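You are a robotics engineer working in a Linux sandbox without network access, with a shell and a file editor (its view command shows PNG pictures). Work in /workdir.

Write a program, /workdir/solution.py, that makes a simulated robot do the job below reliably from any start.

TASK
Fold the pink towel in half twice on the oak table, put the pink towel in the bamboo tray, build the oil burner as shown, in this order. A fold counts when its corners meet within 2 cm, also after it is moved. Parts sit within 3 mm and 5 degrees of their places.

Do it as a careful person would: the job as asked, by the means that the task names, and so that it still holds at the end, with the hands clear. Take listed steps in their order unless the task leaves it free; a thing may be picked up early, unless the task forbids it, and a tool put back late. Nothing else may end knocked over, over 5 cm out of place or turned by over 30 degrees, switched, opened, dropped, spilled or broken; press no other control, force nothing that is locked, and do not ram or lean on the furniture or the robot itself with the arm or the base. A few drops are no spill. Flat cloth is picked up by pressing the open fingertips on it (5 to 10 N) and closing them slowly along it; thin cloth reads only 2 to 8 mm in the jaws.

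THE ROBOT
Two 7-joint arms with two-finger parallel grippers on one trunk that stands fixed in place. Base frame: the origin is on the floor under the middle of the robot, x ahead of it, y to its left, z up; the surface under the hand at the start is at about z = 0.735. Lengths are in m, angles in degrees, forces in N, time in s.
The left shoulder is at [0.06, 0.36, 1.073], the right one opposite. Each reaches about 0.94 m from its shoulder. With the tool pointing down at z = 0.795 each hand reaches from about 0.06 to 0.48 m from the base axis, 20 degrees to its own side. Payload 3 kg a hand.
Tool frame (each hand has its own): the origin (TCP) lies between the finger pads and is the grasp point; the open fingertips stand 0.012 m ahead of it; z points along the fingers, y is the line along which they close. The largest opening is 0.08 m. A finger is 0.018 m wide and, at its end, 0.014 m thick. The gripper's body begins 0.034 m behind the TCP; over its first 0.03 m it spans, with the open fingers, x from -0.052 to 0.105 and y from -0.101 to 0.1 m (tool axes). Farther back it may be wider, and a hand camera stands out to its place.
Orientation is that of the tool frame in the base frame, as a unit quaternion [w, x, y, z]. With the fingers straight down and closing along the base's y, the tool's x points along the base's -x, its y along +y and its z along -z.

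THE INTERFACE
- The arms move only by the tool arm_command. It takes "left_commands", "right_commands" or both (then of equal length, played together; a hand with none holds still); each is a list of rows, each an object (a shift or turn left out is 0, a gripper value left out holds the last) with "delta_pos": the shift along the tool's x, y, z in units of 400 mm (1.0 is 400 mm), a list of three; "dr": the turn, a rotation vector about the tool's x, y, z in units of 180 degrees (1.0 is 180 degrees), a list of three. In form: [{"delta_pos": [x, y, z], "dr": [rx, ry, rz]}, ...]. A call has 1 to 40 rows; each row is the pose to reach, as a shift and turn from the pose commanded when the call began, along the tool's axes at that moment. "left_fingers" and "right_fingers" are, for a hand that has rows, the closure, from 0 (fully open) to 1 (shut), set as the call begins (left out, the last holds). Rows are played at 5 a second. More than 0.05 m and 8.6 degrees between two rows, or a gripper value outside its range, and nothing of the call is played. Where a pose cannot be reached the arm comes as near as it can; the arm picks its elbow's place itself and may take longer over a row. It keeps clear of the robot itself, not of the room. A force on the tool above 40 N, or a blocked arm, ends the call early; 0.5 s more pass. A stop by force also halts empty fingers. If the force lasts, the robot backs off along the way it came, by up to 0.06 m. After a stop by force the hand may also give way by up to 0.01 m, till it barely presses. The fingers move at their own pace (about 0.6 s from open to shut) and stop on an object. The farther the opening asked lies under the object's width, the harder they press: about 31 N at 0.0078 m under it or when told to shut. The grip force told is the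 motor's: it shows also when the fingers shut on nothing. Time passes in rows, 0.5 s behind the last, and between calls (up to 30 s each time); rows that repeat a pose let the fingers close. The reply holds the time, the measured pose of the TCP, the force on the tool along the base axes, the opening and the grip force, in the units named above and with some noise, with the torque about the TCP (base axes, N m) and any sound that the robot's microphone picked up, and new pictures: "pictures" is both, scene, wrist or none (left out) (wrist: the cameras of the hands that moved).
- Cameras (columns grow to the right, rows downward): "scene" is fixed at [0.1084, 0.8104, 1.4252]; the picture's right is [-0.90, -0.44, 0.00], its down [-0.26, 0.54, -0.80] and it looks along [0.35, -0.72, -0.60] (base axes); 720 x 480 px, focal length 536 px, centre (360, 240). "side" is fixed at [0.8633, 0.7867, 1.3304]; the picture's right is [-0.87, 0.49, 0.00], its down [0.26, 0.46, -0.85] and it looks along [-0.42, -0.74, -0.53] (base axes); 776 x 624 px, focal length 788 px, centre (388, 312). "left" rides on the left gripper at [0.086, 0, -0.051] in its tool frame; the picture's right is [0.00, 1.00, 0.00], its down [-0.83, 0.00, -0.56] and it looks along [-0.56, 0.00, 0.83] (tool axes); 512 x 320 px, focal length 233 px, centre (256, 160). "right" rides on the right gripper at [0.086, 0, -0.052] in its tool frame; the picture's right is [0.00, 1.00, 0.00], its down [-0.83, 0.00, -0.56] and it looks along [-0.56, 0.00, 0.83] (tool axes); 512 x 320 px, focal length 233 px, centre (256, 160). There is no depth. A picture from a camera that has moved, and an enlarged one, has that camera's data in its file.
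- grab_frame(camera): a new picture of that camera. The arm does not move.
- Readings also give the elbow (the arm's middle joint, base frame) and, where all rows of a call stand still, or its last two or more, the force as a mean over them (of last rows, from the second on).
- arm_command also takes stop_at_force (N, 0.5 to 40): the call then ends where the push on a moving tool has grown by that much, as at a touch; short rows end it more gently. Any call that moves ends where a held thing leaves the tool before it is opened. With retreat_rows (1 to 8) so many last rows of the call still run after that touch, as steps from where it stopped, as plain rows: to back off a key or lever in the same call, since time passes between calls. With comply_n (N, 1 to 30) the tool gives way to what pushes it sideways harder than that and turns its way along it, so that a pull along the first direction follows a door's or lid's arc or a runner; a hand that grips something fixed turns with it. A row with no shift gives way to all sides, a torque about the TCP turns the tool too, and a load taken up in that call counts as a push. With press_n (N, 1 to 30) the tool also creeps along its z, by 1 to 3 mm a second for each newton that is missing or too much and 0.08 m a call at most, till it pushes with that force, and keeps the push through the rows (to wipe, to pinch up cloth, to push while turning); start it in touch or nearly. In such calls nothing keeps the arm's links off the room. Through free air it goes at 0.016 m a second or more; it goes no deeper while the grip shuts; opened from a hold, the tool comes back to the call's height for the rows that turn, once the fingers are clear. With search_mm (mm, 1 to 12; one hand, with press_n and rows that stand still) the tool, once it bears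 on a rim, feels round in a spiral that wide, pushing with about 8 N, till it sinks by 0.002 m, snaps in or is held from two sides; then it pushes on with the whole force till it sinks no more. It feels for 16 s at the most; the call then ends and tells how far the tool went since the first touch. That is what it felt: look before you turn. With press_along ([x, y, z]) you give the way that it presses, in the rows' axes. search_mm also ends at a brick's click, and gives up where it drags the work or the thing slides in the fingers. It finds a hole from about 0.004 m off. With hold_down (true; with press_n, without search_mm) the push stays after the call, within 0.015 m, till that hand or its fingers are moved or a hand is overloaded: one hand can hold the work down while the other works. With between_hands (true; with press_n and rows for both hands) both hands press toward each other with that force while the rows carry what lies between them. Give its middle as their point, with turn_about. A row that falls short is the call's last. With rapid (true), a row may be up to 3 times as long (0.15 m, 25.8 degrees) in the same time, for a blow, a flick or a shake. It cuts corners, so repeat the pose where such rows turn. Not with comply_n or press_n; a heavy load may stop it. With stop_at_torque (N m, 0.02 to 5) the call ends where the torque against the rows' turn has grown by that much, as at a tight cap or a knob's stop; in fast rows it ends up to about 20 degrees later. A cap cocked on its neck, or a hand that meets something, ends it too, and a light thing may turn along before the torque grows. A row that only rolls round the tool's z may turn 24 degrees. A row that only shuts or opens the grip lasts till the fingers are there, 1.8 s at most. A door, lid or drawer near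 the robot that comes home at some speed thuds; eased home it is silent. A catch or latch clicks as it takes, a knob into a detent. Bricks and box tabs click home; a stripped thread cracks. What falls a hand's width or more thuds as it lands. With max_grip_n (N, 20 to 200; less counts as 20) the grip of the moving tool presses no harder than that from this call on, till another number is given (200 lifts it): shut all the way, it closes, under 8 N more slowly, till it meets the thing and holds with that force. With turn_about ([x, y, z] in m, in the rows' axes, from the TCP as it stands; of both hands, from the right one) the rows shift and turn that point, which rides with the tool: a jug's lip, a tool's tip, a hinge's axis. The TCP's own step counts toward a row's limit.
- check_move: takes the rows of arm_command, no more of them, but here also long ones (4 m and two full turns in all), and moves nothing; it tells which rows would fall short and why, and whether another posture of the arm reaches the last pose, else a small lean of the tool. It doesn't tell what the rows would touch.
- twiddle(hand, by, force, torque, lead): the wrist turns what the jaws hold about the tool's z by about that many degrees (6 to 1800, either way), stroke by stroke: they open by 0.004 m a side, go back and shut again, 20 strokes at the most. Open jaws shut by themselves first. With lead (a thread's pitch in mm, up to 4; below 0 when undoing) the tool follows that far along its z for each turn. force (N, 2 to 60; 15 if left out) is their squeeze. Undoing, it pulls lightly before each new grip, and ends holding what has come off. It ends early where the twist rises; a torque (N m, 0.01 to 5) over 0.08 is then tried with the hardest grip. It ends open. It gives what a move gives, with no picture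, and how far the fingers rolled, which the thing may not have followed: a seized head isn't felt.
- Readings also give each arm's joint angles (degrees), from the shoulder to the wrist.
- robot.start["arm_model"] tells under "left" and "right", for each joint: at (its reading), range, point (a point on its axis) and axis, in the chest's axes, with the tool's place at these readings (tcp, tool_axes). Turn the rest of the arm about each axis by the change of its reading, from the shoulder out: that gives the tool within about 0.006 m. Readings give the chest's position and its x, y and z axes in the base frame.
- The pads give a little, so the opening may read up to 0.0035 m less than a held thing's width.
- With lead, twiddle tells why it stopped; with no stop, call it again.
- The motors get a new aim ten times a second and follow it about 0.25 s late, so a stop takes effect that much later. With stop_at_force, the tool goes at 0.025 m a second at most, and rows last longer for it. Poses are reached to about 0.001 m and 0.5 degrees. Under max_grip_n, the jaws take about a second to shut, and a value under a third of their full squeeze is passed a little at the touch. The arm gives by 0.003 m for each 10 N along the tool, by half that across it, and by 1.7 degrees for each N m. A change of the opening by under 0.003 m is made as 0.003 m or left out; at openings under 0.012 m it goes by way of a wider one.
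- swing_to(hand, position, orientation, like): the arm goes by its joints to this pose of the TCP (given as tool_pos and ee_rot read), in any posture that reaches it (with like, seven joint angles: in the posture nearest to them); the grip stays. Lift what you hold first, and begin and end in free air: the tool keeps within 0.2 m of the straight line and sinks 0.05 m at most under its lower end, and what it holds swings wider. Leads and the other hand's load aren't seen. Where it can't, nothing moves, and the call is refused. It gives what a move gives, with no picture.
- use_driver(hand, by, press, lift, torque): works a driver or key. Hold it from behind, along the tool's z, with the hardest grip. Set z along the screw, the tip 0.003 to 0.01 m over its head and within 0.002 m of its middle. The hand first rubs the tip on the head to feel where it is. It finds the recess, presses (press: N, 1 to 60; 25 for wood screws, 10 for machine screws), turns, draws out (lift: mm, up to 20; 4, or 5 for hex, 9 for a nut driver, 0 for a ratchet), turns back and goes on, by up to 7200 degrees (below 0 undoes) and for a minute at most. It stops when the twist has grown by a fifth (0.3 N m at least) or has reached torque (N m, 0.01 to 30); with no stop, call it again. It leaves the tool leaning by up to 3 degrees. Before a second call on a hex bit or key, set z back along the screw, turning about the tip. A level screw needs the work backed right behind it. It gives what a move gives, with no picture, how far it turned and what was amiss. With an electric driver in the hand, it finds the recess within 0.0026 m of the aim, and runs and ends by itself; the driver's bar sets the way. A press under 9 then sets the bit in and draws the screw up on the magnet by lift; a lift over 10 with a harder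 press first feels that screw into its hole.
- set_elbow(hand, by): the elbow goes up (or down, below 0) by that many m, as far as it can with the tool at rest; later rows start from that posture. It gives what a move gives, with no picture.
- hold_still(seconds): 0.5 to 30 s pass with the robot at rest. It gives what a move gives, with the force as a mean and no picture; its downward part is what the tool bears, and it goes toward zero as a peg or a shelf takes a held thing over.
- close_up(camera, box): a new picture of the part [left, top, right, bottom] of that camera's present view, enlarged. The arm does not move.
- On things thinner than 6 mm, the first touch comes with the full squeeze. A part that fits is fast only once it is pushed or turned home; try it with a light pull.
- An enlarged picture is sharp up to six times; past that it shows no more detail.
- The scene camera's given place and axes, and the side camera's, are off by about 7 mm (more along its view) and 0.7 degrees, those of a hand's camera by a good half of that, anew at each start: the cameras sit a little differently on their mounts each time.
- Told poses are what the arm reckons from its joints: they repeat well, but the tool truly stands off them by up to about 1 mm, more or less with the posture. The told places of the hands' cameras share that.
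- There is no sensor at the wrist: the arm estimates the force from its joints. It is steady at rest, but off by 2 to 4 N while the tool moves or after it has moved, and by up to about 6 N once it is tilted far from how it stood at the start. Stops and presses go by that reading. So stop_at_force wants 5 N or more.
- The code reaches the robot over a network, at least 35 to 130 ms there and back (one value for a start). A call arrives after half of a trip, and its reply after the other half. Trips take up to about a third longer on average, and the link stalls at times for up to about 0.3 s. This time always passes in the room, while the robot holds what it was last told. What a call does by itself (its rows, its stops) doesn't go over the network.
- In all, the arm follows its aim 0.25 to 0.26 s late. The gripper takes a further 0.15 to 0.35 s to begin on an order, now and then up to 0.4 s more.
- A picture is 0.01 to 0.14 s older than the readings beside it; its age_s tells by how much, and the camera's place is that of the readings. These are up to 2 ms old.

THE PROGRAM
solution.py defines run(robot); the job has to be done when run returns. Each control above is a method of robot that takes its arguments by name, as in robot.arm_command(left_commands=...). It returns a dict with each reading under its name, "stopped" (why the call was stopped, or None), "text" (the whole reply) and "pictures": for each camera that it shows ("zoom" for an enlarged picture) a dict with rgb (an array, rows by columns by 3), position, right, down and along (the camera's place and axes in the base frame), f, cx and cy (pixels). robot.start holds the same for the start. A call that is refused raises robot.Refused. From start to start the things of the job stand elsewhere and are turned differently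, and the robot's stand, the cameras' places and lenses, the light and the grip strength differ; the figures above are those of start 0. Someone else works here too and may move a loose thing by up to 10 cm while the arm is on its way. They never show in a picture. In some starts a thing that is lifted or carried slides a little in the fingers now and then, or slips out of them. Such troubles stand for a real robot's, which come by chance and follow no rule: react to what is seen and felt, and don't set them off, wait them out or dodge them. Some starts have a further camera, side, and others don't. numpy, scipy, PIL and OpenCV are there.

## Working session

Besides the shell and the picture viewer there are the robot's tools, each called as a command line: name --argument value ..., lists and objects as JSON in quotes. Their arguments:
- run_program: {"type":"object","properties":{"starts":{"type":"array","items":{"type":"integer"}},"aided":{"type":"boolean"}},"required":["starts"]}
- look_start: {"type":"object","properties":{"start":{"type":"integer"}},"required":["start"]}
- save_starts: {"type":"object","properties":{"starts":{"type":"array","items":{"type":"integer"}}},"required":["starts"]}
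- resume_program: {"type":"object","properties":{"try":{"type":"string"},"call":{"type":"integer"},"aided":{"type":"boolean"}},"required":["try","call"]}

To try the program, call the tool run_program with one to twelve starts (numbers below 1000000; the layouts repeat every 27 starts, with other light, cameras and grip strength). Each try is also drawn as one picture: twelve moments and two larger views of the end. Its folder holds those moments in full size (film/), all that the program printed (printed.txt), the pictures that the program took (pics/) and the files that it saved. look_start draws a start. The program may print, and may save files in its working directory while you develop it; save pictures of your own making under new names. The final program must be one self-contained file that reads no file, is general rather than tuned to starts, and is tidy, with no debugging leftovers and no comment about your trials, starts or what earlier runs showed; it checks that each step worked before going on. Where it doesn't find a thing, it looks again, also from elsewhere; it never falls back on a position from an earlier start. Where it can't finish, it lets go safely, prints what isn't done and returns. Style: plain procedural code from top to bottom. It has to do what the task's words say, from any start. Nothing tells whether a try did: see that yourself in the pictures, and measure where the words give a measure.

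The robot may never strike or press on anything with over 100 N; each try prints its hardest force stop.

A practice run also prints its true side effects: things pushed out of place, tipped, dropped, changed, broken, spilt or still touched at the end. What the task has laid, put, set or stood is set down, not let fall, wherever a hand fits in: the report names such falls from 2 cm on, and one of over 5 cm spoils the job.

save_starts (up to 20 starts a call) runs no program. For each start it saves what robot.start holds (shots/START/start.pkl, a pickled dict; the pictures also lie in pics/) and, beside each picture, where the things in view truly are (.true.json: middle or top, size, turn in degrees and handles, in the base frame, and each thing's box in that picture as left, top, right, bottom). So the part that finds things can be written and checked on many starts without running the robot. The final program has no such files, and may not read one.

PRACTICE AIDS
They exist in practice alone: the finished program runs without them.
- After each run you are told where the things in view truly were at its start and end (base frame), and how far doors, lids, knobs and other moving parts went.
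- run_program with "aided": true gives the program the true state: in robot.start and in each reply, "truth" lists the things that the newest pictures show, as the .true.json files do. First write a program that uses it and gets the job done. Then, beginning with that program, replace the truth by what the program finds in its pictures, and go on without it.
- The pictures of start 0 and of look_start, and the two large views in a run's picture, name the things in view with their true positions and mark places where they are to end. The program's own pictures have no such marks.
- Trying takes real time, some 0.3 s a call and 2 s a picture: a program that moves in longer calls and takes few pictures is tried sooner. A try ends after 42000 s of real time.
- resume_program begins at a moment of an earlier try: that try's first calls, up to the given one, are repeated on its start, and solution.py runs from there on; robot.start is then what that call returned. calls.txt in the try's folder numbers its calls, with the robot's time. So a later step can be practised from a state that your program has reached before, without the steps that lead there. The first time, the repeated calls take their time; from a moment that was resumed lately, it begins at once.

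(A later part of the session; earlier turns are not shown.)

View /workdir/tmp/a.png

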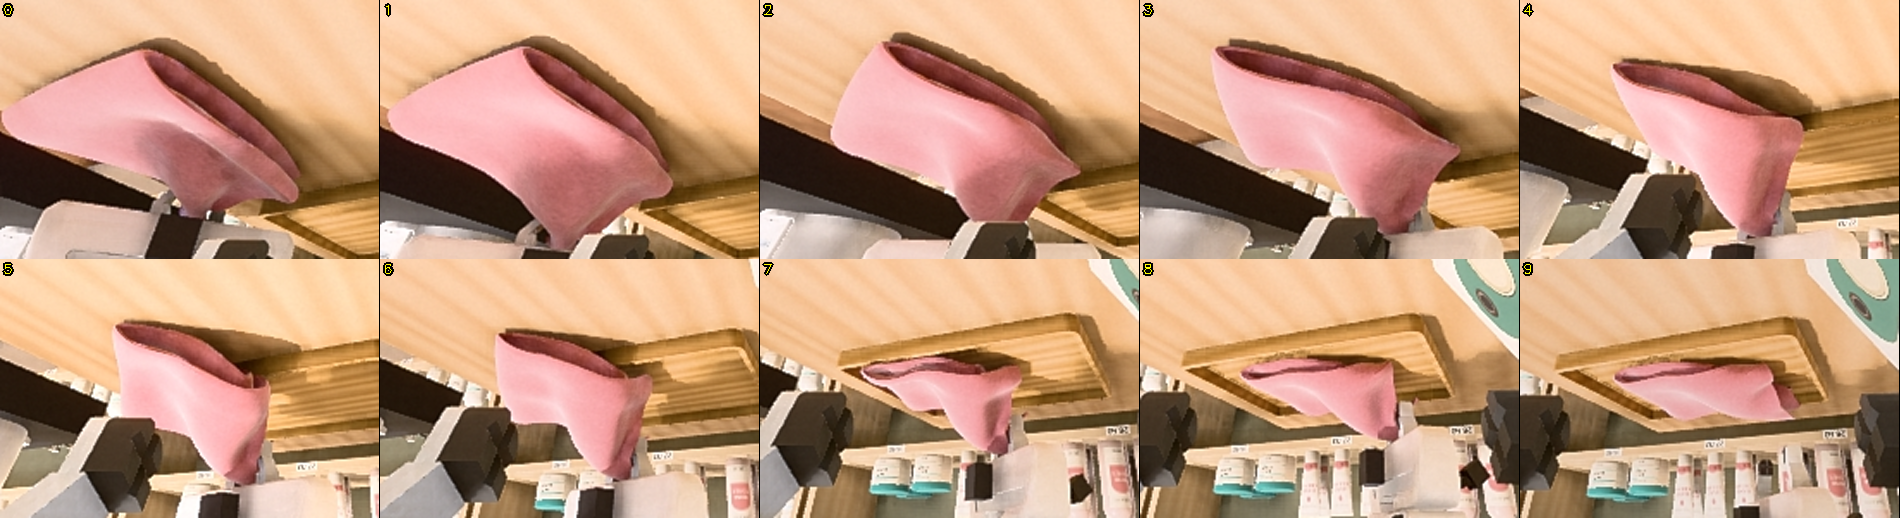

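```bash
cd /workdir && wc -l src/* dev/*.py dev/*.sh && cat src/a_head.py src/b_motion.py
```

```text
    38 src/a_head.py
   294 src/b_motion.py
   149 src/c_see.py
   202 src/d_fit.py
   123 src/e_survey.py
   213 src/f_parts.py
   344 src/g_towel.py
    15 src/h_main.py
    31 dev/aid.py
    59 dev/b1.py
    83 dev/c0.py
    14 dev/c1.py
     6 dev/calls.py
    24 dev/col.py
     7 dev/crop.py
    11 dev/devlib.py
    18 dev/e1.py
    33 dev/e10.py
    16 dev/e11.py
    11 dev/e12.py
     9 dev/e13.py
    15 dev/e14.py
    27 dev/e2.py
    20 dev/e3.py
    23 dev/e4.py
    16 dev/e5.py
    23 dev/e6.py
    30 dev/e7.py
    52 dev/e8.py
    23 dev/e9.py
    29 dev/free.py
    17 dev/h2.py
    18 dev/heaps.py
    64 dev/hooks.py
   137 dev/k1.py
    41 dev/kit.py
    40 dev/lay.py
     1 dev/layouts.py
    52 dev/lib0.py
    17 dev/mont.py
     1 dev/nob.py
    40 dev/off.py
    13 dev/pk.py
    19 dev/res.py
    37 dev/room.py
    19 dev/shear.py
    12 dev/show.py
    12 dev/t1.py
    13 dev/t10.py
    38 dev/t2.py
    15 dev/t3.py
    21 dev/t4.py
    31 dev/t5.py
    19 dev/t6.py
    12 dev/t7.py
    22 dev/t8.py
    12 dev/t9.py
    20 dev/tab.py
    14 dev/tl.py
    12 dev/x1.py
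    29 dev/x2.py
    12 dev/x3.py
    13 dev/x4.py
     8 dev/x5.py
    11 dev/y1.py
    20 dev/z1.py
     6 dev/z2.py
    15 dev/z3.py
     2 dev/full.sh
     3 dev/lg.sh
     2 dev/mk.sh
     3 dev/sum.sh
     2 dev/x.sh
  2853 total
"""Fold a towel twice, lay it in the bamboo tray, then build the oil burner."""
import cv2
import numpy as np
from scipy import ndimage, optimize, spatial
from scipy.spatial.transform import Rotation

HANDS = ('left', 'right')
SIDE = {'left': 1, 'right': -1}
OTHER = {'left': 'right', 'right': 'left'}
TABLE = 0.735
UP = np.array([0.0, 0.0, 1.0])
ORIGIN = np.zeros(3)
CAMERA = np.array([0.086, 0.0, -0.0515])
CELL = 0.002
TEAL = (-1.3, 2, 0)

# The towel's sides, and how far from its corners it is pinched.
LONG, SHORT, INSET = 0.394, 0.292, 0.02

# Radius and height of each part, the radius where it is gripped, how far under its top the grasp point lies,
# and the mix of red, green and blue in which it is brighter than its surroundings.
PARTS = {
    'tealight': dict(radius=0.019, height=0.016, held=0.019, depth=-0.002, colour=(0, 0, 1)),
    'chimney': dict(radius=0.029, height=0.068, held=0.029, depth=0.010, colour=TEAL),
    'dish': dict(radius=0.029, height=0.021, held=0.029, depth=0.002, colour=(0, 0, 1)),
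    'bottle': dict(radius=0.0125, height=0.061, held=0.010, depth=0.004),
}

ORDER = ('tealight', 'chimney', 'dish', 'bottle', 'bottle')

state = {}
world = {}


class Trouble(Exception):
    """A step that cannot be finished."""


# ---------------------------------------------------------------- geometry

def unit(v):
    v = np.asarray(v, float)
    return v / np.linalg.norm(v)


def at(p, z):
    return np.array([p[0], p[1], z], float)


def heading(degrees):
    return np.array([np.cos(np.radians(degrees)), np.sin(np.radians(degrees)), 0.0])


def bearing(v):
    return np.degrees(np.arctan2(v[1], v[0]))


def apart(a, b):
    return float(np.hypot(a[0] - b[0], a[1] - b[1]))


def down(yaw=0.0, pitch=0.0):
    """Fingers down. At yaw 0 the camera is on the robot's side; at pitch 34 it looks straight down."""
    return Rotation.from_euler('ZY', [yaw, 180 + pitch], degrees=True).as_matrix()


def leaned(R, toward, degrees):
    """The orientation R with the top of the hand leaned toward a level direction."""
    return Rotation.from_rotvec(np.cross(UP, unit(at(toward, 0))) * np.radians(degrees)).as_matrix() @ R


def yaw_of(hand, R):
    """The hand's yaw, counted within the range of its wrist."""
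    middle = -60 * SIDE[hand]
    return middle + (bearing(R[:, 1]) - 90 - middle + 180) % 360 - 180


def ring(centre, radius, count=16):
    angles = np.linspace(0, 2 * np.pi, count, endpoint=False)
    return np.asarray(centre, float) + radius * np.stack([np.cos(angles), np.sin(angles), 0 * angles], 1)


def outline(corners, count=20):
    return np.concatenate([np.linspace(a, b, count, endpoint=False)
                           for a, b in zip(corners, np.roll(corners, -1, 0))])


def rectangle(centre, yaw, length, width):
    u, v = heading(yaw) * length / 2, heading(yaw + 90) * width / 2
    return np.asarray(centre, float) + np.array([u + v, -u + v, -u - v, u - v])


def inside(points, centre, yaw, length, width):
    """How far points lie inside a rectangle; below 0 outside it."""
    offset = np.asarray(points)[..., :2] - centre[:2]
    return np.minimum(length / 2 - np.abs(offset @ heading(yaw)[:2]), width / 2 - np.abs(offset @ heading(yaw + 90)[:2]))


# ---------------------------------------------------------------- moving

def call(name, **arguments):
    reply = getattr(state['robot'], name)(**arguments)
    if 'left_tool_pos' in reply:
        state['now'] = reply
    return reply


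def pose(hand):
    w, x, y, z = state['now'][hand + '_ee_rot']
    return np.array(state['now'][hand + '_tool_pos']), Rotation.from_quat([x, y, z, w]).as_matrix()


def gap(hand):
    return state['now'][hand + '_finger_gap']


def arrived(hand, p, R):
    p0, R0 = pose(hand)
    return np.linalg.norm(p - p0) < 0.004 and Rotation.from_matrix(R0.T @ R).magnitude() < np.radians(2)


def play(paths, openings=None, **options):
    """Play a list of poses for each hand. True if nothing stopped them and the last one was reached."""
    count = len(next(iter(paths.values())))
    for first in range(0, count, 40):
        arguments = dict(options)
        for hand, path in paths.items():
            p0, R0 = pose(hand)
            arguments[hand + '_commands'] = [
                {'delta_pos': (R0.T @ (p - p0) / 0.4).tolist(),
                 'dr': (Rotation.from_matrix(R0.T @ R).as_rotvec() / np.pi).tolist()}
                for p, R in path[first:first + 40]]
            if openings and hand in openings:
                arguments[hand + '_fingers'] = float(np.clip(1 - openings[hand] / 0.08, 0, 1))
        reply = call('arm_command', **arguments)
        log_reply(reply, options)  # DEV
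        ends = {hand: path[:first + 40][-1] for hand, path in paths.items()}
        if reply['stopped'] or ('press_n' not in options and not all(arrived(hand, *ends[hand]) for hand in ends)):
            return False
    return True


def between(hand, a, b, share):
    """The pose part way from a to b; the wrist turns the way that its range allows."""
    yaws = [yaw_of(hand, R) for R in (a[1], b[1])]
    tilts = [Rotation.from_matrix(down(yaw).T @ R).as_rotvec() for yaw, R in zip(yaws, (a[1], b[1]))]
    tilt = Rotation.from_rotvec(tilts[0] + (tilts[1] - tilts[0]) * share).as_matrix()
    return a[0] + (b[0] - a[0]) * share, down(yaws[0] + (yaws[1] - yaws[0]) * share) @ tilt


def move(*stops, step=0.045, rest=0, openings=None, **options):
    """Go along straight lines through stops, each a dict of hand: (position, orientation)."""
    last = {hand: pose(hand) for hand in stops[0]}
    paths = {hand: [] for hand in last}
    for stop in stops:
        count = 1
        for hand, (p, R) in stop.items():
            half = between(hand, last[hand], (p, R), 0.5)[1]
            turn = sum(np.degrees(Rotation.from_matrix(half.T @ end).magnitude()) for end in (last[hand][1], R))
            count = max(count, int(np.ceil(max(np.linalg.norm(p - last[hand][0]) / step, turn / 7.8))))
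        for hand in stop:
            paths[hand] += [between(hand, last[hand], stop[hand], (k + 1) / count) for k in range(count)]
        last = stop
    return play({hand: path + path[-1:] * rest for hand, path in paths.items()}, openings, **options)


def stay(hands, rows=1, openings=None, **options):
    return play({hand: [pose(hand)] * rows for hand in hands}, openings, **options)


def shoulder(hand):
    return np.array([0.06, 0.36 * SIDE[hand], 1.073])


def arm_shape(hand, p, R):
    """With the elbow up: the distance from the shoulder to the wrist, and how far the wrist is bent (degrees)."""
    flange = p - 0.207 * R[:, 2] - shoulder(hand)
    out = unit(at(flange, 0))
    wrist = flange - 0.088 * unit(out - (out @ R[:, 2]) * R[:, 2])
    span = np.linalg.norm(wrist)
    dip = np.arccos(min(1, (span ** 2 + 0.0476) / (0.7856 * span))) - np.arcsin(wrist[2] / span)
    return span, 78 - np.degrees(dip + np.arcsin(out @ R[:, 2]))


def strain(hand, p, R):
    """How far a pose lies outside the arm's easy range (m); 0 within it."""
    span, bend = arm_shape(hand, p, R)
    turn = SIDE[hand] * (yaw_of(hand, R) - bearing(p - shoulder(hand)))
    return max(0, 0.245 - span, span - 0.70, (-12 - bend) / 1000, (turn - 105) / 1000, (-195 - turn) / 1000)


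def parking(hand):
    return np.array([0.52, 0.46 * SIDE[hand], 1.1]), down(-60 * SIDE[hand])


def crossing_room(hand, goal, z, points, load):
    """The least room that the hand and the part in it have on the way to a goal at the height z.

    Turning the hand far with a nearly straight wrist winds the forearm up, and counts as a lack of room."""
    ends = [(at(p, max(p[2], z)), R) for p, R in (pose(hand), goal)]
    turn = abs(yaw_of(hand, goal[1]) - yaw_of(hand, ends[0][1]))
    room = 1.0
    for share in np.linspace(0, 1, 21)[1:-1]:
        p, R = between(hand, *ends, share)
        room = min(room, clearance(p, R, gap(hand), points), 0.015 + (arm_shape(hand, p, R)[1] - min(35, turn / 2)) / 4000)
        if load:
            shape = PARTS[load['kind']]
            high = points[(points[:, 2] > p[2] - shape['height'] - 0.012) & (points[:, 2] < p[2])]
            room = min(room, np.linalg.norm((high - p)[:, :2], axis=1).min(initial=1) - shape['radius'])
    return room


def cross_over(goals, height, openings=None, rest=0, load=None):
    """Rise to this height, or higher if something is in the way, cross over and come down to the goals."""
    if 'bamboo' in world:
        points = obstacles(load)
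        height = max(np.arange(height, 1.1, 0.015), default=height,
                     key=lambda z: min(0.015, *(crossing_room(hand, goals[hand], z, points, load) for hand in goals)))
    up, over = {}, {}
    for hand, (p, R) in goals.items():
        p0, R0 = pose(hand)
        up[hand] = at(p0, max(p0[2], height)), R0
        over[hand] = at(p, max(p[2], height)), R
    stops = [stop for stop, before in ((up, {h: pose(h) for h in goals}), (over, up), (goals, over))
             if stop is over or any(np.linalg.norm(stop[h][0] - before[h][0]) > 0.001 for h in goals)]
    return move(*stops, step=0.03 if load else 0.045, openings=openings, rest=rest)


def unwind(hand):
    """Take an arm up into free air and swing it back into its usual posture."""
    for _ in range(15):
        p, R = pose(hand)
        if p[2] > 0.93:
            break
        out = unit(at(p - shoulder(hand), 0))
        if state['now'][hand + '_joint angles'][5] < -20 and p[2] > 0.8:
            R = leaned(R, -out, 7)
        move({hand: (p + 0.025 * out * (arm_shape(hand, p, R)[0] < 0.25) + 0.04 * UP, R)})
    home = np.array([0.68, 0.28 * SIDE[hand], 1.11])
    cross_over({hand: (home, down())}, 1.05)
    note_joints('unwind', hand)  # DEV
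    try:
        call('swing_to', hand=hand, position=home.tolist(), orientation=[0, 0, 1, 0], like=state['robot'].start[hand + '_joint angles'])
    except state['robot'].Refused:
        pass
    note_joints('  to', hand)  # DEV


def travel(goals, height=0.92, openings=None, rest=0, load=None):
    """Cross over to the goals. Empty hands that fall short are unwound and try once more."""
    if cross_over(goals, height, openings, rest, load):
        return True
    if load or state['now']['stopped']:
        return False
    for hand in goals:
        unwind(hand)
    return cross_over(goals, height, openings, rest)


def rise(hands, by):
    return move({hand: (pose(hand)[0] + UP * by, pose(hand)[1]) for hand in hands}, step=0.025)


def wound_up(hand):
    joints = state['now'][hand + '_joint angles']
    return abs(joints[2]) > 45 or abs(joints[4]) > 80


def park(*hands):
    away = [hand for hand in hands if np.linalg.norm(pose(hand)[0] - parking(hand)[0]) > 0.02]
    for hand in away:
        if wound_up(hand):
            unwind(hand)
        travel({hand: parking(hand)}, 0.95)


# ---------------------------------------------------------------- keeping clear

def leaflet_points(margin=0.0):
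    """Points on the face of the leaflet, which leans back from its foot."""
    centre, yaw = world['leaflet']
    foot = centre + np.linspace(-0.21 - margin, 0.21 + margin, 30)[:, None] * heading(yaw + 90)
    return np.concatenate([foot + rise * (UP + 0.45 * heading(yaw)) for rise in np.arange(0, 0.28 + margin, 0.015)])


def obstacles(skip=None):
    """Points on everything that a hand must not touch."""
    front, middle = world['front'], world['middle']
    heights = np.arange(0.75, 1.25, 0.03)
    points = [[(front - 0.01, y, z) for y in middle + np.arange(0.59, 0.85, 0.03) for z in heights],
              [(x, middle + 0.59, z) for x in front - np.arange(0.01, 0.3, 0.03) for z in heights],
              outline(rectangle(*world['bamboo'], 0.28, 0.226), 30)]
    for z in heights[:12]:
        points += [ring((0.06, y, z), 0.09) for y in (0.36, -0.36)]
    points += [leaflet_points(), world.get('heap', np.empty((0, 3)))]
    if 'tray' in world:
        points.append(outline(rectangle(*world['tray'], 0.268, 0.218), 30))
    if 'base' in world:
        points.append(base_outline(*world['base']))
    for part in world.get('parts', []):
        if part is not skip:
            shape = PARTS[part['kind']]
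            points += [ring(part['foot'] + UP * shape['height'] * share, shape['radius']) for share in (0.4, 0.7, 1)]
    return np.concatenate(points)


def clearance(p, R, opening, points):
    """The least distance from the hand at this pose to the points and to the table."""
    inner = opening / 2
    boxes = np.array([
        [(-0.009, inner, -0.012), (0.009, inner + 0.014, 0.012)],
        [(-0.011, inner, -0.04), (0.011, inner + 0.026, -0.012)],
        [(-0.052, 0, -0.11), (0.035, 0.101, -0.034)],
        [(0.0, 0, -0.11), (0.11, 0.025, -0.034)],
        [(-0.08, 0, -0.3), (0.08, 0.08, -0.11)]])
    local = (points - p) @ R
    local = local[np.abs(local).max(1) < 0.33]
    local[:, 1] = np.abs(local[:, 1])
    outside = np.maximum(np.maximum(boxes[:, :1] - local, local - boxes[:, 1:]), 0)
    lowest = min(p[2] + R[2] @ (x, y, -0.034) for x, y in ((-0.052, 0.1), (-0.052, -0.1), (0.11, 0.025), (0.11, -0.025)))
    return min(np.linalg.norm(outside, axis=2).min(initial=1.0), lowest - TABLE)


def base_outline(centre, yaw, count=12):
    """Points round the top edge of the burner's base."""
    u, v = heading(yaw), heading(yaw + 90)
    angles = np.linspace(-np.pi / 2, np.pi / 2, count)[:, None]
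    half = np.concatenate([0.045 * u + 0.04 * (np.cos(angles) * u + np.sin(angles) * v),
                           np.linspace(0.04, -0.04, count // 2)[:, None] * u + 0.04 * v])
    return centre + np.concatenate([half, -half])
```

```bash
cd /workdir && cat src/g_towel.py
```

```text
# ---------------------------------------------------------------- handling the towel

def choose_place():
    """Choose where the towel's near hem lies while it is folded: beside the bamboo tray, as near as the arms allow."""
    middle = world['bamboo'][0][1] + 0.128 + LONG / 2
    asides = np.abs([middle + SIDE[hand] * (LONG / 2 - INSET) - shoulder(hand)[1] for hand in HANDS])
    ends = np.maximum(world['front'] + 0.025, 0.06 + np.sqrt(np.maximum(0, 0.335 ** 2 - asides ** 2)))
    left, right = np.maximum(ends, ends.max() - 0.045)
    world['place'] = np.array([(left + right) / 2, middle, TABLE]), bearing((LONG - 2 * INSET, right - left))


def fold_place(depth=0.0, aside=0.0, z=TABLE):
    """A point behind and to the left of the middle of that hem."""
    origin, yaw = world['place']
    return at(origin + depth * heading(yaw) + aside * heading(yaw + 90), z)


def see_towel(near, distance, name, z=TABLE + 0.003):
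    """The towel's whole outline, looking from farther off or from elsewhere where need be."""
    for _ in range(4):
        edge, whole = towel_outline(look_at('right', near, distance, name), z)
        if whole:
            return edge
        near = fold_place(0.15) if edge is None else edge.mean(0)
        distance = min(distance + 0.06, 0.48)
    if edge is None:
        raise Trouble('the towel was not found')
    return edge


def across(direction, near_yaw):
    """The orientation, nearest to a yaw, in which the fingers close along a direction."""
    return down(near_yaw + (bearing(direction) - near_yaw) % 180 - 90)


def gripping(hands):
    return all(gap(hand) > 0.0015 for hand in hands)


def marks_near(edge, p):
    return edge[np.linalg.norm((edge - p)[:, :2], axis=1) < 0.03]


def press_on(hand, p, R, opening, force, marks):
    """Press the open fingers down at p, shifted as a close look shows these marks of the outline to be.

    False, with the hand in the air, if the outline is no longer there or the wrist has wound itself up."""
    if not travel({hand: (at(p, 0.81), R)}, 0.86, {hand: opening}, rest=1):
        return False
    edge = towel_outline(snap(hand, 'hover'), marks[0, 2])[0]
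    if edge is None:
        return False
    tree, shift = spatial.cKDTree(edge), np.zeros(3)
    for _ in range(15):
        misses, nearest = tree.query(marks + shift)
        shift = (edge[nearest] - marks).mean(0)
    note_shift(hand, shift, misses)  # DEV
    if np.linalg.norm(shift) > 0.025 or np.median(misses) > 0.006:
        return False
    move({hand: (at(p + shift, 0.785), R)})
    move({hand: (p + shift + UP * 0.004, R)}, step=0.003, stop_at_force=8)
    stay([hand], 3, press_n=force)
    note_joints('', hand, 45)  # DEV
    if abs(state['now'][hand + '_joint angles'][4]) < 110:
        return True
    unwind(hand)
    return False


def pinch_edge(hand, p, out, R, marks, opening=0.04, lean=5, beyond=0.005):
    """Take flat cloth by its edge at p: the inner finger pins it while the outer one scoops the edge up against it."""
    if not press_on(hand, at(p - (opening / 2 - beyond) * out, 0.751), leaned(R, out, lean), opening, 6, marks):
        return False
    stroke = (opening - 0.012) / 3.2
    for k in (1, 2, 3):
        p, R = pose(hand)
        play({hand: [(p - out * stroke * share, R) for share in (0.25, 0.5)]}, {hand: opening - k * stroke}, press_n=6)
    stay([hand], 1, {hand: 0}, press_n=6, max_grip_n=200)
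    note_grip('edge', hand)  # DEV
    return gripping([hand])


def bite(hand, p, R, opening, marks):
    """Take a corner of cloth between fingers that stand on the table on both sides of it."""
    if not press_on(hand, at(p, 0.748), R, opening, 5, marks):
        return False
    for step in np.arange(opening - 0.015, 0.025, -0.015):
        stay([hand], 1, {hand: step}, press_n=5)
    stay([hand], 1, {hand: 0}, press_n=5, max_grip_n=200)
    note_grip('bite', hand)  # DEV
    return gripping([hand])


def release(hands, opening=0.05):
    stay(hands, 1, dict.fromkeys(hands, opening))
    rise(hands, 0.08)


def slide_towel(edge, corner):
    """Press on the towel near a corner that no hand has room for and drag it toward the free middle of the table."""
    points, contour = obstacles(), edge[:, :2].astype(np.float32)
    spots = [at(p + share * (edge.mean(0) - p), 0.755) for p in edge[::5] for share in (0.2, 0.35, 0.5, 0.75)]
    spots = [p for p in spots if cv2.pointPolygonTest(contour, tuple(p[:2]), True) > 0.02 and apart(p, corner) > 0.04]
    for p in sorted(spots, key=lambda p: apart(p, corner)):
        for R in (down(yaw) for yaw in (0, 30, -30, 60, 90)):
            if on_table(p, 0.02) and strain('right', p, R) == 0 and clearance(p, R, 0.03, points) > 0.006:
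                park('left')
                travel({'right': (at(p, 0.81), R)}, 0.88, {'right': 0.03})
                move({'right': (at(p, 0.75), R)}, step=0.003, stop_at_force=6)
                stay(['right'], 3, press_n=4)
                way = unit(fold_place(0.11) - at(corner, TABLE))
                move({'right': (pose('right')[0] + 0.07 * way, R)}, step=0.012, press_n=4)
                rise(['right'], 0.08)
                return
    raise Trouble('the towel lies where no hand gets at it')


def plan_corner(hand, corner, flat, turn, points):
    """How a hand takes a corner: whether by an edge pinch, and the orientations for taking and for holding it."""
    tip, hem, side = corner
    hold = down(turn - 90 * SIDE[hand])
    for pinch in (flat, not flat):
        inward = hem if pinch else unit(hem + side)
        take, p = across(np.cross(inward, UP), turn - 90 * SIDE[hand]), tip + INSET * inward
        if on_table(p) and all(strain(hand, at(p, 0.79), R) < 0.01 and clearance(at(p, z), R, 0.05, points) > 0.002
                               for R, z in ((take, 0.752), (hold, 0.764))):
            return pinch, take, hold
    return None


def plan_hem(edge, spread):
    """The corners of the likeliest hem that both hands have room for, each with its plan.

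    If there is no such hem, the towel is drawn away from what is in the way and None is returned."""
    points, quality, blocked = obstacles(), dict(outline_corners(edge)), []
    pairs = hem_pairs(edge)
    if spread:
        pairs = sorted(((score - 3 * (edge[i, 0] + edge[j, 0]) / 2, i, j) for score, i, j in pairs), reverse=True)
    for score, first, second in pairs:
        if score < pairs[0][0] - (1.0 if spread else 0.3):
            break
        (a, a_hem, a_side), (b, b_side, b_hem) = corner_at(edge, first), corner_at(edge, second)
        ends = sorted([((a, a_hem, a_side), quality[first]), ((b, b_hem, b_side), quality[second])], key=lambda end: -end[0][0][1])
        chord = unit(ends[0][0][0] - ends[1][0][0])
        plans = {}
        for hand, (corner, sharp) in zip(HANDS, ends):
            flat = spread and sharp > 0.8 and abs(corner[1] @ chord) > 0.9
            plan = plan_corner(hand, corner, flat, bearing(chord) - 90, points)
            if plan:
                plans[hand] = corner, *plan
            else:
                blocked.append(corner[0])
        note_hem(score, a, b, [plan[1] for plan in plans.values()], quality[first], quality[second], plans)  # DEV
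        if len(plans) == 2 and apart(a, b) > 0.21:
            return plans
    slide_towel(edge, blocked[0] if blocked else max(edge, key=lambda p: apart(p, fold_place(0.11))))
    return None


def take_hem(edge, plans):
    """Take the two corners of a hem, one after the other."""
    park('right')
    for hand, ((tip, hem, side), pinch, take, hold) in plans.items():
        marks, out = marks_near(edge, tip), -unit(side - (side @ hem) * hem)
        for depth in (0.018, 0.013, 0.028):
            if pinch:
                taken = pinch_edge(hand, tip + INSET * hem, out, take, marks)
            else:
                taken = bite(hand, tip + depth * unit(hem + side), take, 2 * depth + 0.018, marks)
            if taken or pose(hand)[0][2] > 0.8:
                break
            release([hand])
        if not taken:
            return False
        if not pinch:
            move({hand: (pose(hand)[0] + UP * 0.012, hold)})
    return gripping(HANDS)


def both_hands(depth, half, z, aside=0.0):
    """Both hands over the folding place with the towel between them, this far behind its near edge."""
    return {hand: (fold_place(depth, aside + SIDE[hand] * half, z), down(world['place'][1] - 90 * SIDE[hand])) for hand in HANDS}


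def hang_towel():
    """Lift the towel till it hangs free and draw its hem straight. Returns half the hands' distance; None after a slip."""
    half = min(apart(pose('left')[0], pose('right')[0]) / 2, LONG / 2 - INSET) - 0.008
    lifted = {hand: (at(pose(hand)[0], 0.8), pose(hand)[1]) for hand in HANDS}
    if not (move(lifted, both_hands(0.1, half, 0.95), both_hands(0.1, half, 1.07), step=0.035) and gripping(HANDS)):
        return None
    taut = not move(both_hands(0.1, LONG / 2 - INSET, 1.07), step=0.002, stop_at_force=5)
    note_grip('taut', 'left')  # DEV
    return apart(pose('left')[0], pose('right')[0]) / 2 - 0.003 * taut if gripping(HANDS) else None


def put_back():
    """After a slip, lay down on the table what a hand still holds."""
    holding = [hand for hand in HANDS if gripping([hand])]
    if len(holding) == 1 and pose(holding[0])[0][2] > 0.86:
        hand = holding[0]
        travel({OTHER[hand]: parking(OTHER[hand])}, 0.95, {OTHER[hand]: 0.08})
        move({hand: both_hands(0.12, -0.1, 1.12)[hand]}, {hand: both_hands(0.12, 0.17, 0.8)[hand]}, step=0.03)
    if holding:
        move({hand: (at(pose(hand)[0], 0.775), pose(hand)[1]) for hand in holding}, step=0.02)
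    release(HANDS)


def lay_half(half, aside):
    """Drag the lower half of the hanging towel onto the table, so that its free hem trails flat toward the robot."""
    way = ((-0.045, 1.024), (-0.005, 1.005), (0.045, 0.965), (0.165, 0.92), (0.186, 0.875))
    return (move(both_hands(0, half, 1.09, aside), both_hands(-0.045, half, 1.09, aside), step=0.03, rest=3)
            and move(*(both_hands(depth, half, z, aside) for depth, z in way), step=0.02) and gripping(HANDS))


def lay_rest(half, aside):
    far = min(0.26, ((leaflet_points() - fold_place()) @ heading(world['place'][1])).min() - 0.11)
    move(both_hands(far, half, 0.82, aside), both_hands(far, half, 0.78, aside), step=0.025)
    release(HANDS)


def free_corners():
    """The two corners of the hem that lies on the table, as the hands' cameras see them; None unless it lies flat."""
    corners = [corner_near(towel_outline(snap(hand, 'half'))[0], fold_place(0.01, SIDE[hand] * LONG / 2), 0.05)
               for hand in HANDS]
    note_half(corners)  # DEV
    if any(corner is None for corner in corners) or abs(apart(corners[0][0], corners[1][0]) - LONG) > 0.012:
        return None
    return corners[0][0], corners[1][0]


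def fold_over(half, left, right):
    """Bring the held hem down on the one that lies on the table, let go and stroke it home."""
    along = unit(left - right)
    back = np.cross(along, UP)

    def hem(short, z):
        return {hand: (at((left + right) / 2 + SIDE[hand] * half * along + short * back, z), across(back, -90 * SIDE[hand]))
                for hand in HANDS}

    if not (move(hem(0.13, 0.862), hem(0.08, 0.815), hem(0.03, 0.772), step=0.02) and gripping(HANDS)):
        put_back()
        return False
    move(hem(0.022, 0.77), hem(0.015, 0.768), step=0.008, openings=dict.fromkeys(HANDS, 0.032))
    move(hem(-0.03, 0.772), step=0.012)
    move(hem(-0.03, 0.8), hem(0.03, 0.86))
    return True


def measures(edge, length, width):
    """Whether an outline is that of a neat rectangle of this size."""
    _, sides, fill = box_of(edge)
    note_box(sides, fill)  # DEV
    return -0.015 < sides[0] - length < 0.04 and -0.015 < sides[1] - width < 0.025 and fill > 0.86


def fold_once(edge):
    """Take the towel by a hem and hang it up; fold it if it hangs straight, else lay it out. True after a fold."""
    plans = plan_hem(edge, signed_area(edge) > 0.65 * LONG * SHORT)
    if plans is None:
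        return False
    if not take_hem(edge, plans):
        release(HANDS)
        return False
    half = hang_towel()
    straight = half is not None and half > LONG / 2 - INSET - 0.008 and all(plan[1] for plan in plans.values())
    aside = 0 if straight else 0.015
    for _ in range(2 if straight else 1):
        if half is None or not lay_half(half, aside):
            put_back()
            return False
        corners = straight and free_corners()
        if corners:
            return fold_over(half, *corners)
    lay_rest(half, aside)
    return False


def fold_again(edge):
    """Take the strip by its left end, draw it clear of the bamboo tray and lay that end on the other one."""
    hand = 'right'
    corner, _, _, left = box_of(edge)[0]
    along = unit(left - corner)
    back, R = np.cross(along, UP), across(along, 0)

    def room(spot):
        within = inside(spot + np.linspace(-0.05, 0.021, 12)[:, None] * along, *world['tray'], 0.27, 0.22)
        return min(0.014, max(-within.max(), within.min() - 0.005))

    spots = [edge[np.argmin(np.linalg.norm((edge - left - depth * back)[:, :2], axis=1))]
             for depth in (0.07, 0.065, 0.075, 0.06, 0.08, 0.055, 0.085, 0.05)]
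    spot = max(spots, key=room)
    depth = (spot - corner) @ back
    note_spot(depth, room(spot))  # DEV

    def end(short, z):
        return {hand: (at(corner + depth * back + short * along, z), R)}

    if not (pinch_edge(hand, spot, along, R, marks_near(edge, spot), 0.044, 8, 0.007) and gap(hand) > 0.0055):
        release([hand])
        return False
    draw = max(0, world['bamboo'][0][1] + 0.158 - corner[1])
    p, corner = pose(hand)[0], corner + draw * along
    if not (move({hand: (at(p, 0.772), R)}, {hand: (at(p + draw * along, 0.775), R)}, step=0.01)
            and move(end(0.3, 0.86), end(0.19, 0.915), step=0.025, rest=1) and gripping([hand])):
        release([hand])
        return False
    seen = corner_near(towel_outline(snap(hand, 'top'), TABLE + 0.006)[0], corner, 0.03)
    note_top(seen, corner)  # DEV
    if seen:
        corner = seen[0]
    move(end(0.11, 0.85), end(0.045, 0.782), step=0.02)
    move(end(0.035, 0.78), end(0.015, 0.778), end(-0.03, 0.782), end(-0.04, 0.84), step=0.015, openings={hand: 0.04})
    return True


def put_in_tray(edge):
    """Bite the corner where all four layers end and draw the folded towel into the tray, turning it to fit."""
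    hand, (centre, _) = 'right', world['bamboo']
    tip, ahead, behind = corner_near(edge, box_of(edge)[0][0], 0.05)
    inward = unit(ahead + behind)
    p, R = at(tip + 0.031 * inward, 0.748), across(np.cross(inward, UP), bearing(inward))
    if bite(hand, p, R, 0.08, marks_near(edge, tip)) and move({hand: (at(pose(hand)[0], 0.795), R)}, step=0.01):
        way = ((-0.115, 0.125, 0.805, 70), (-0.065, 0.06, 0.805, 115), (0.0, -0.005, 0.8, 135), (0.08, -0.05, 0.77, 135))
        move(*({hand: (at(centre + (x, y, 0), z), down(yaw))} for x, y, z, yaw in way), step=0.015)
    release([hand], 0.07)


def fold_towel():
    folds = 0
    for _ in range(14):
        if folds == 0:
            folds += fold_once(see_towel(fold_place(0.125), 0.39, 'spread'))
        elif folds == 1:
            edge = see_towel(fold_place(0.07), 0.3, 'strip', TABLE + 0.006)
            if not measures(edge, LONG, SHORT / 2):
                break
            folds += fold_again(edge)
        else:
            edge = see_towel(fold_place(0.05, -0.07), 0.27, 'packet', TABLE + 0.012)
            measures(edge, LONG / 2, SHORT / 2)
            put_in_tray(edge)
            measures(see_towel(world['bamboo'][0], 0.3, 'tray', TABLE + 0.017), LONG / 2, SHORT / 2)
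            return
    raise Trouble('the towel is not folded')
```

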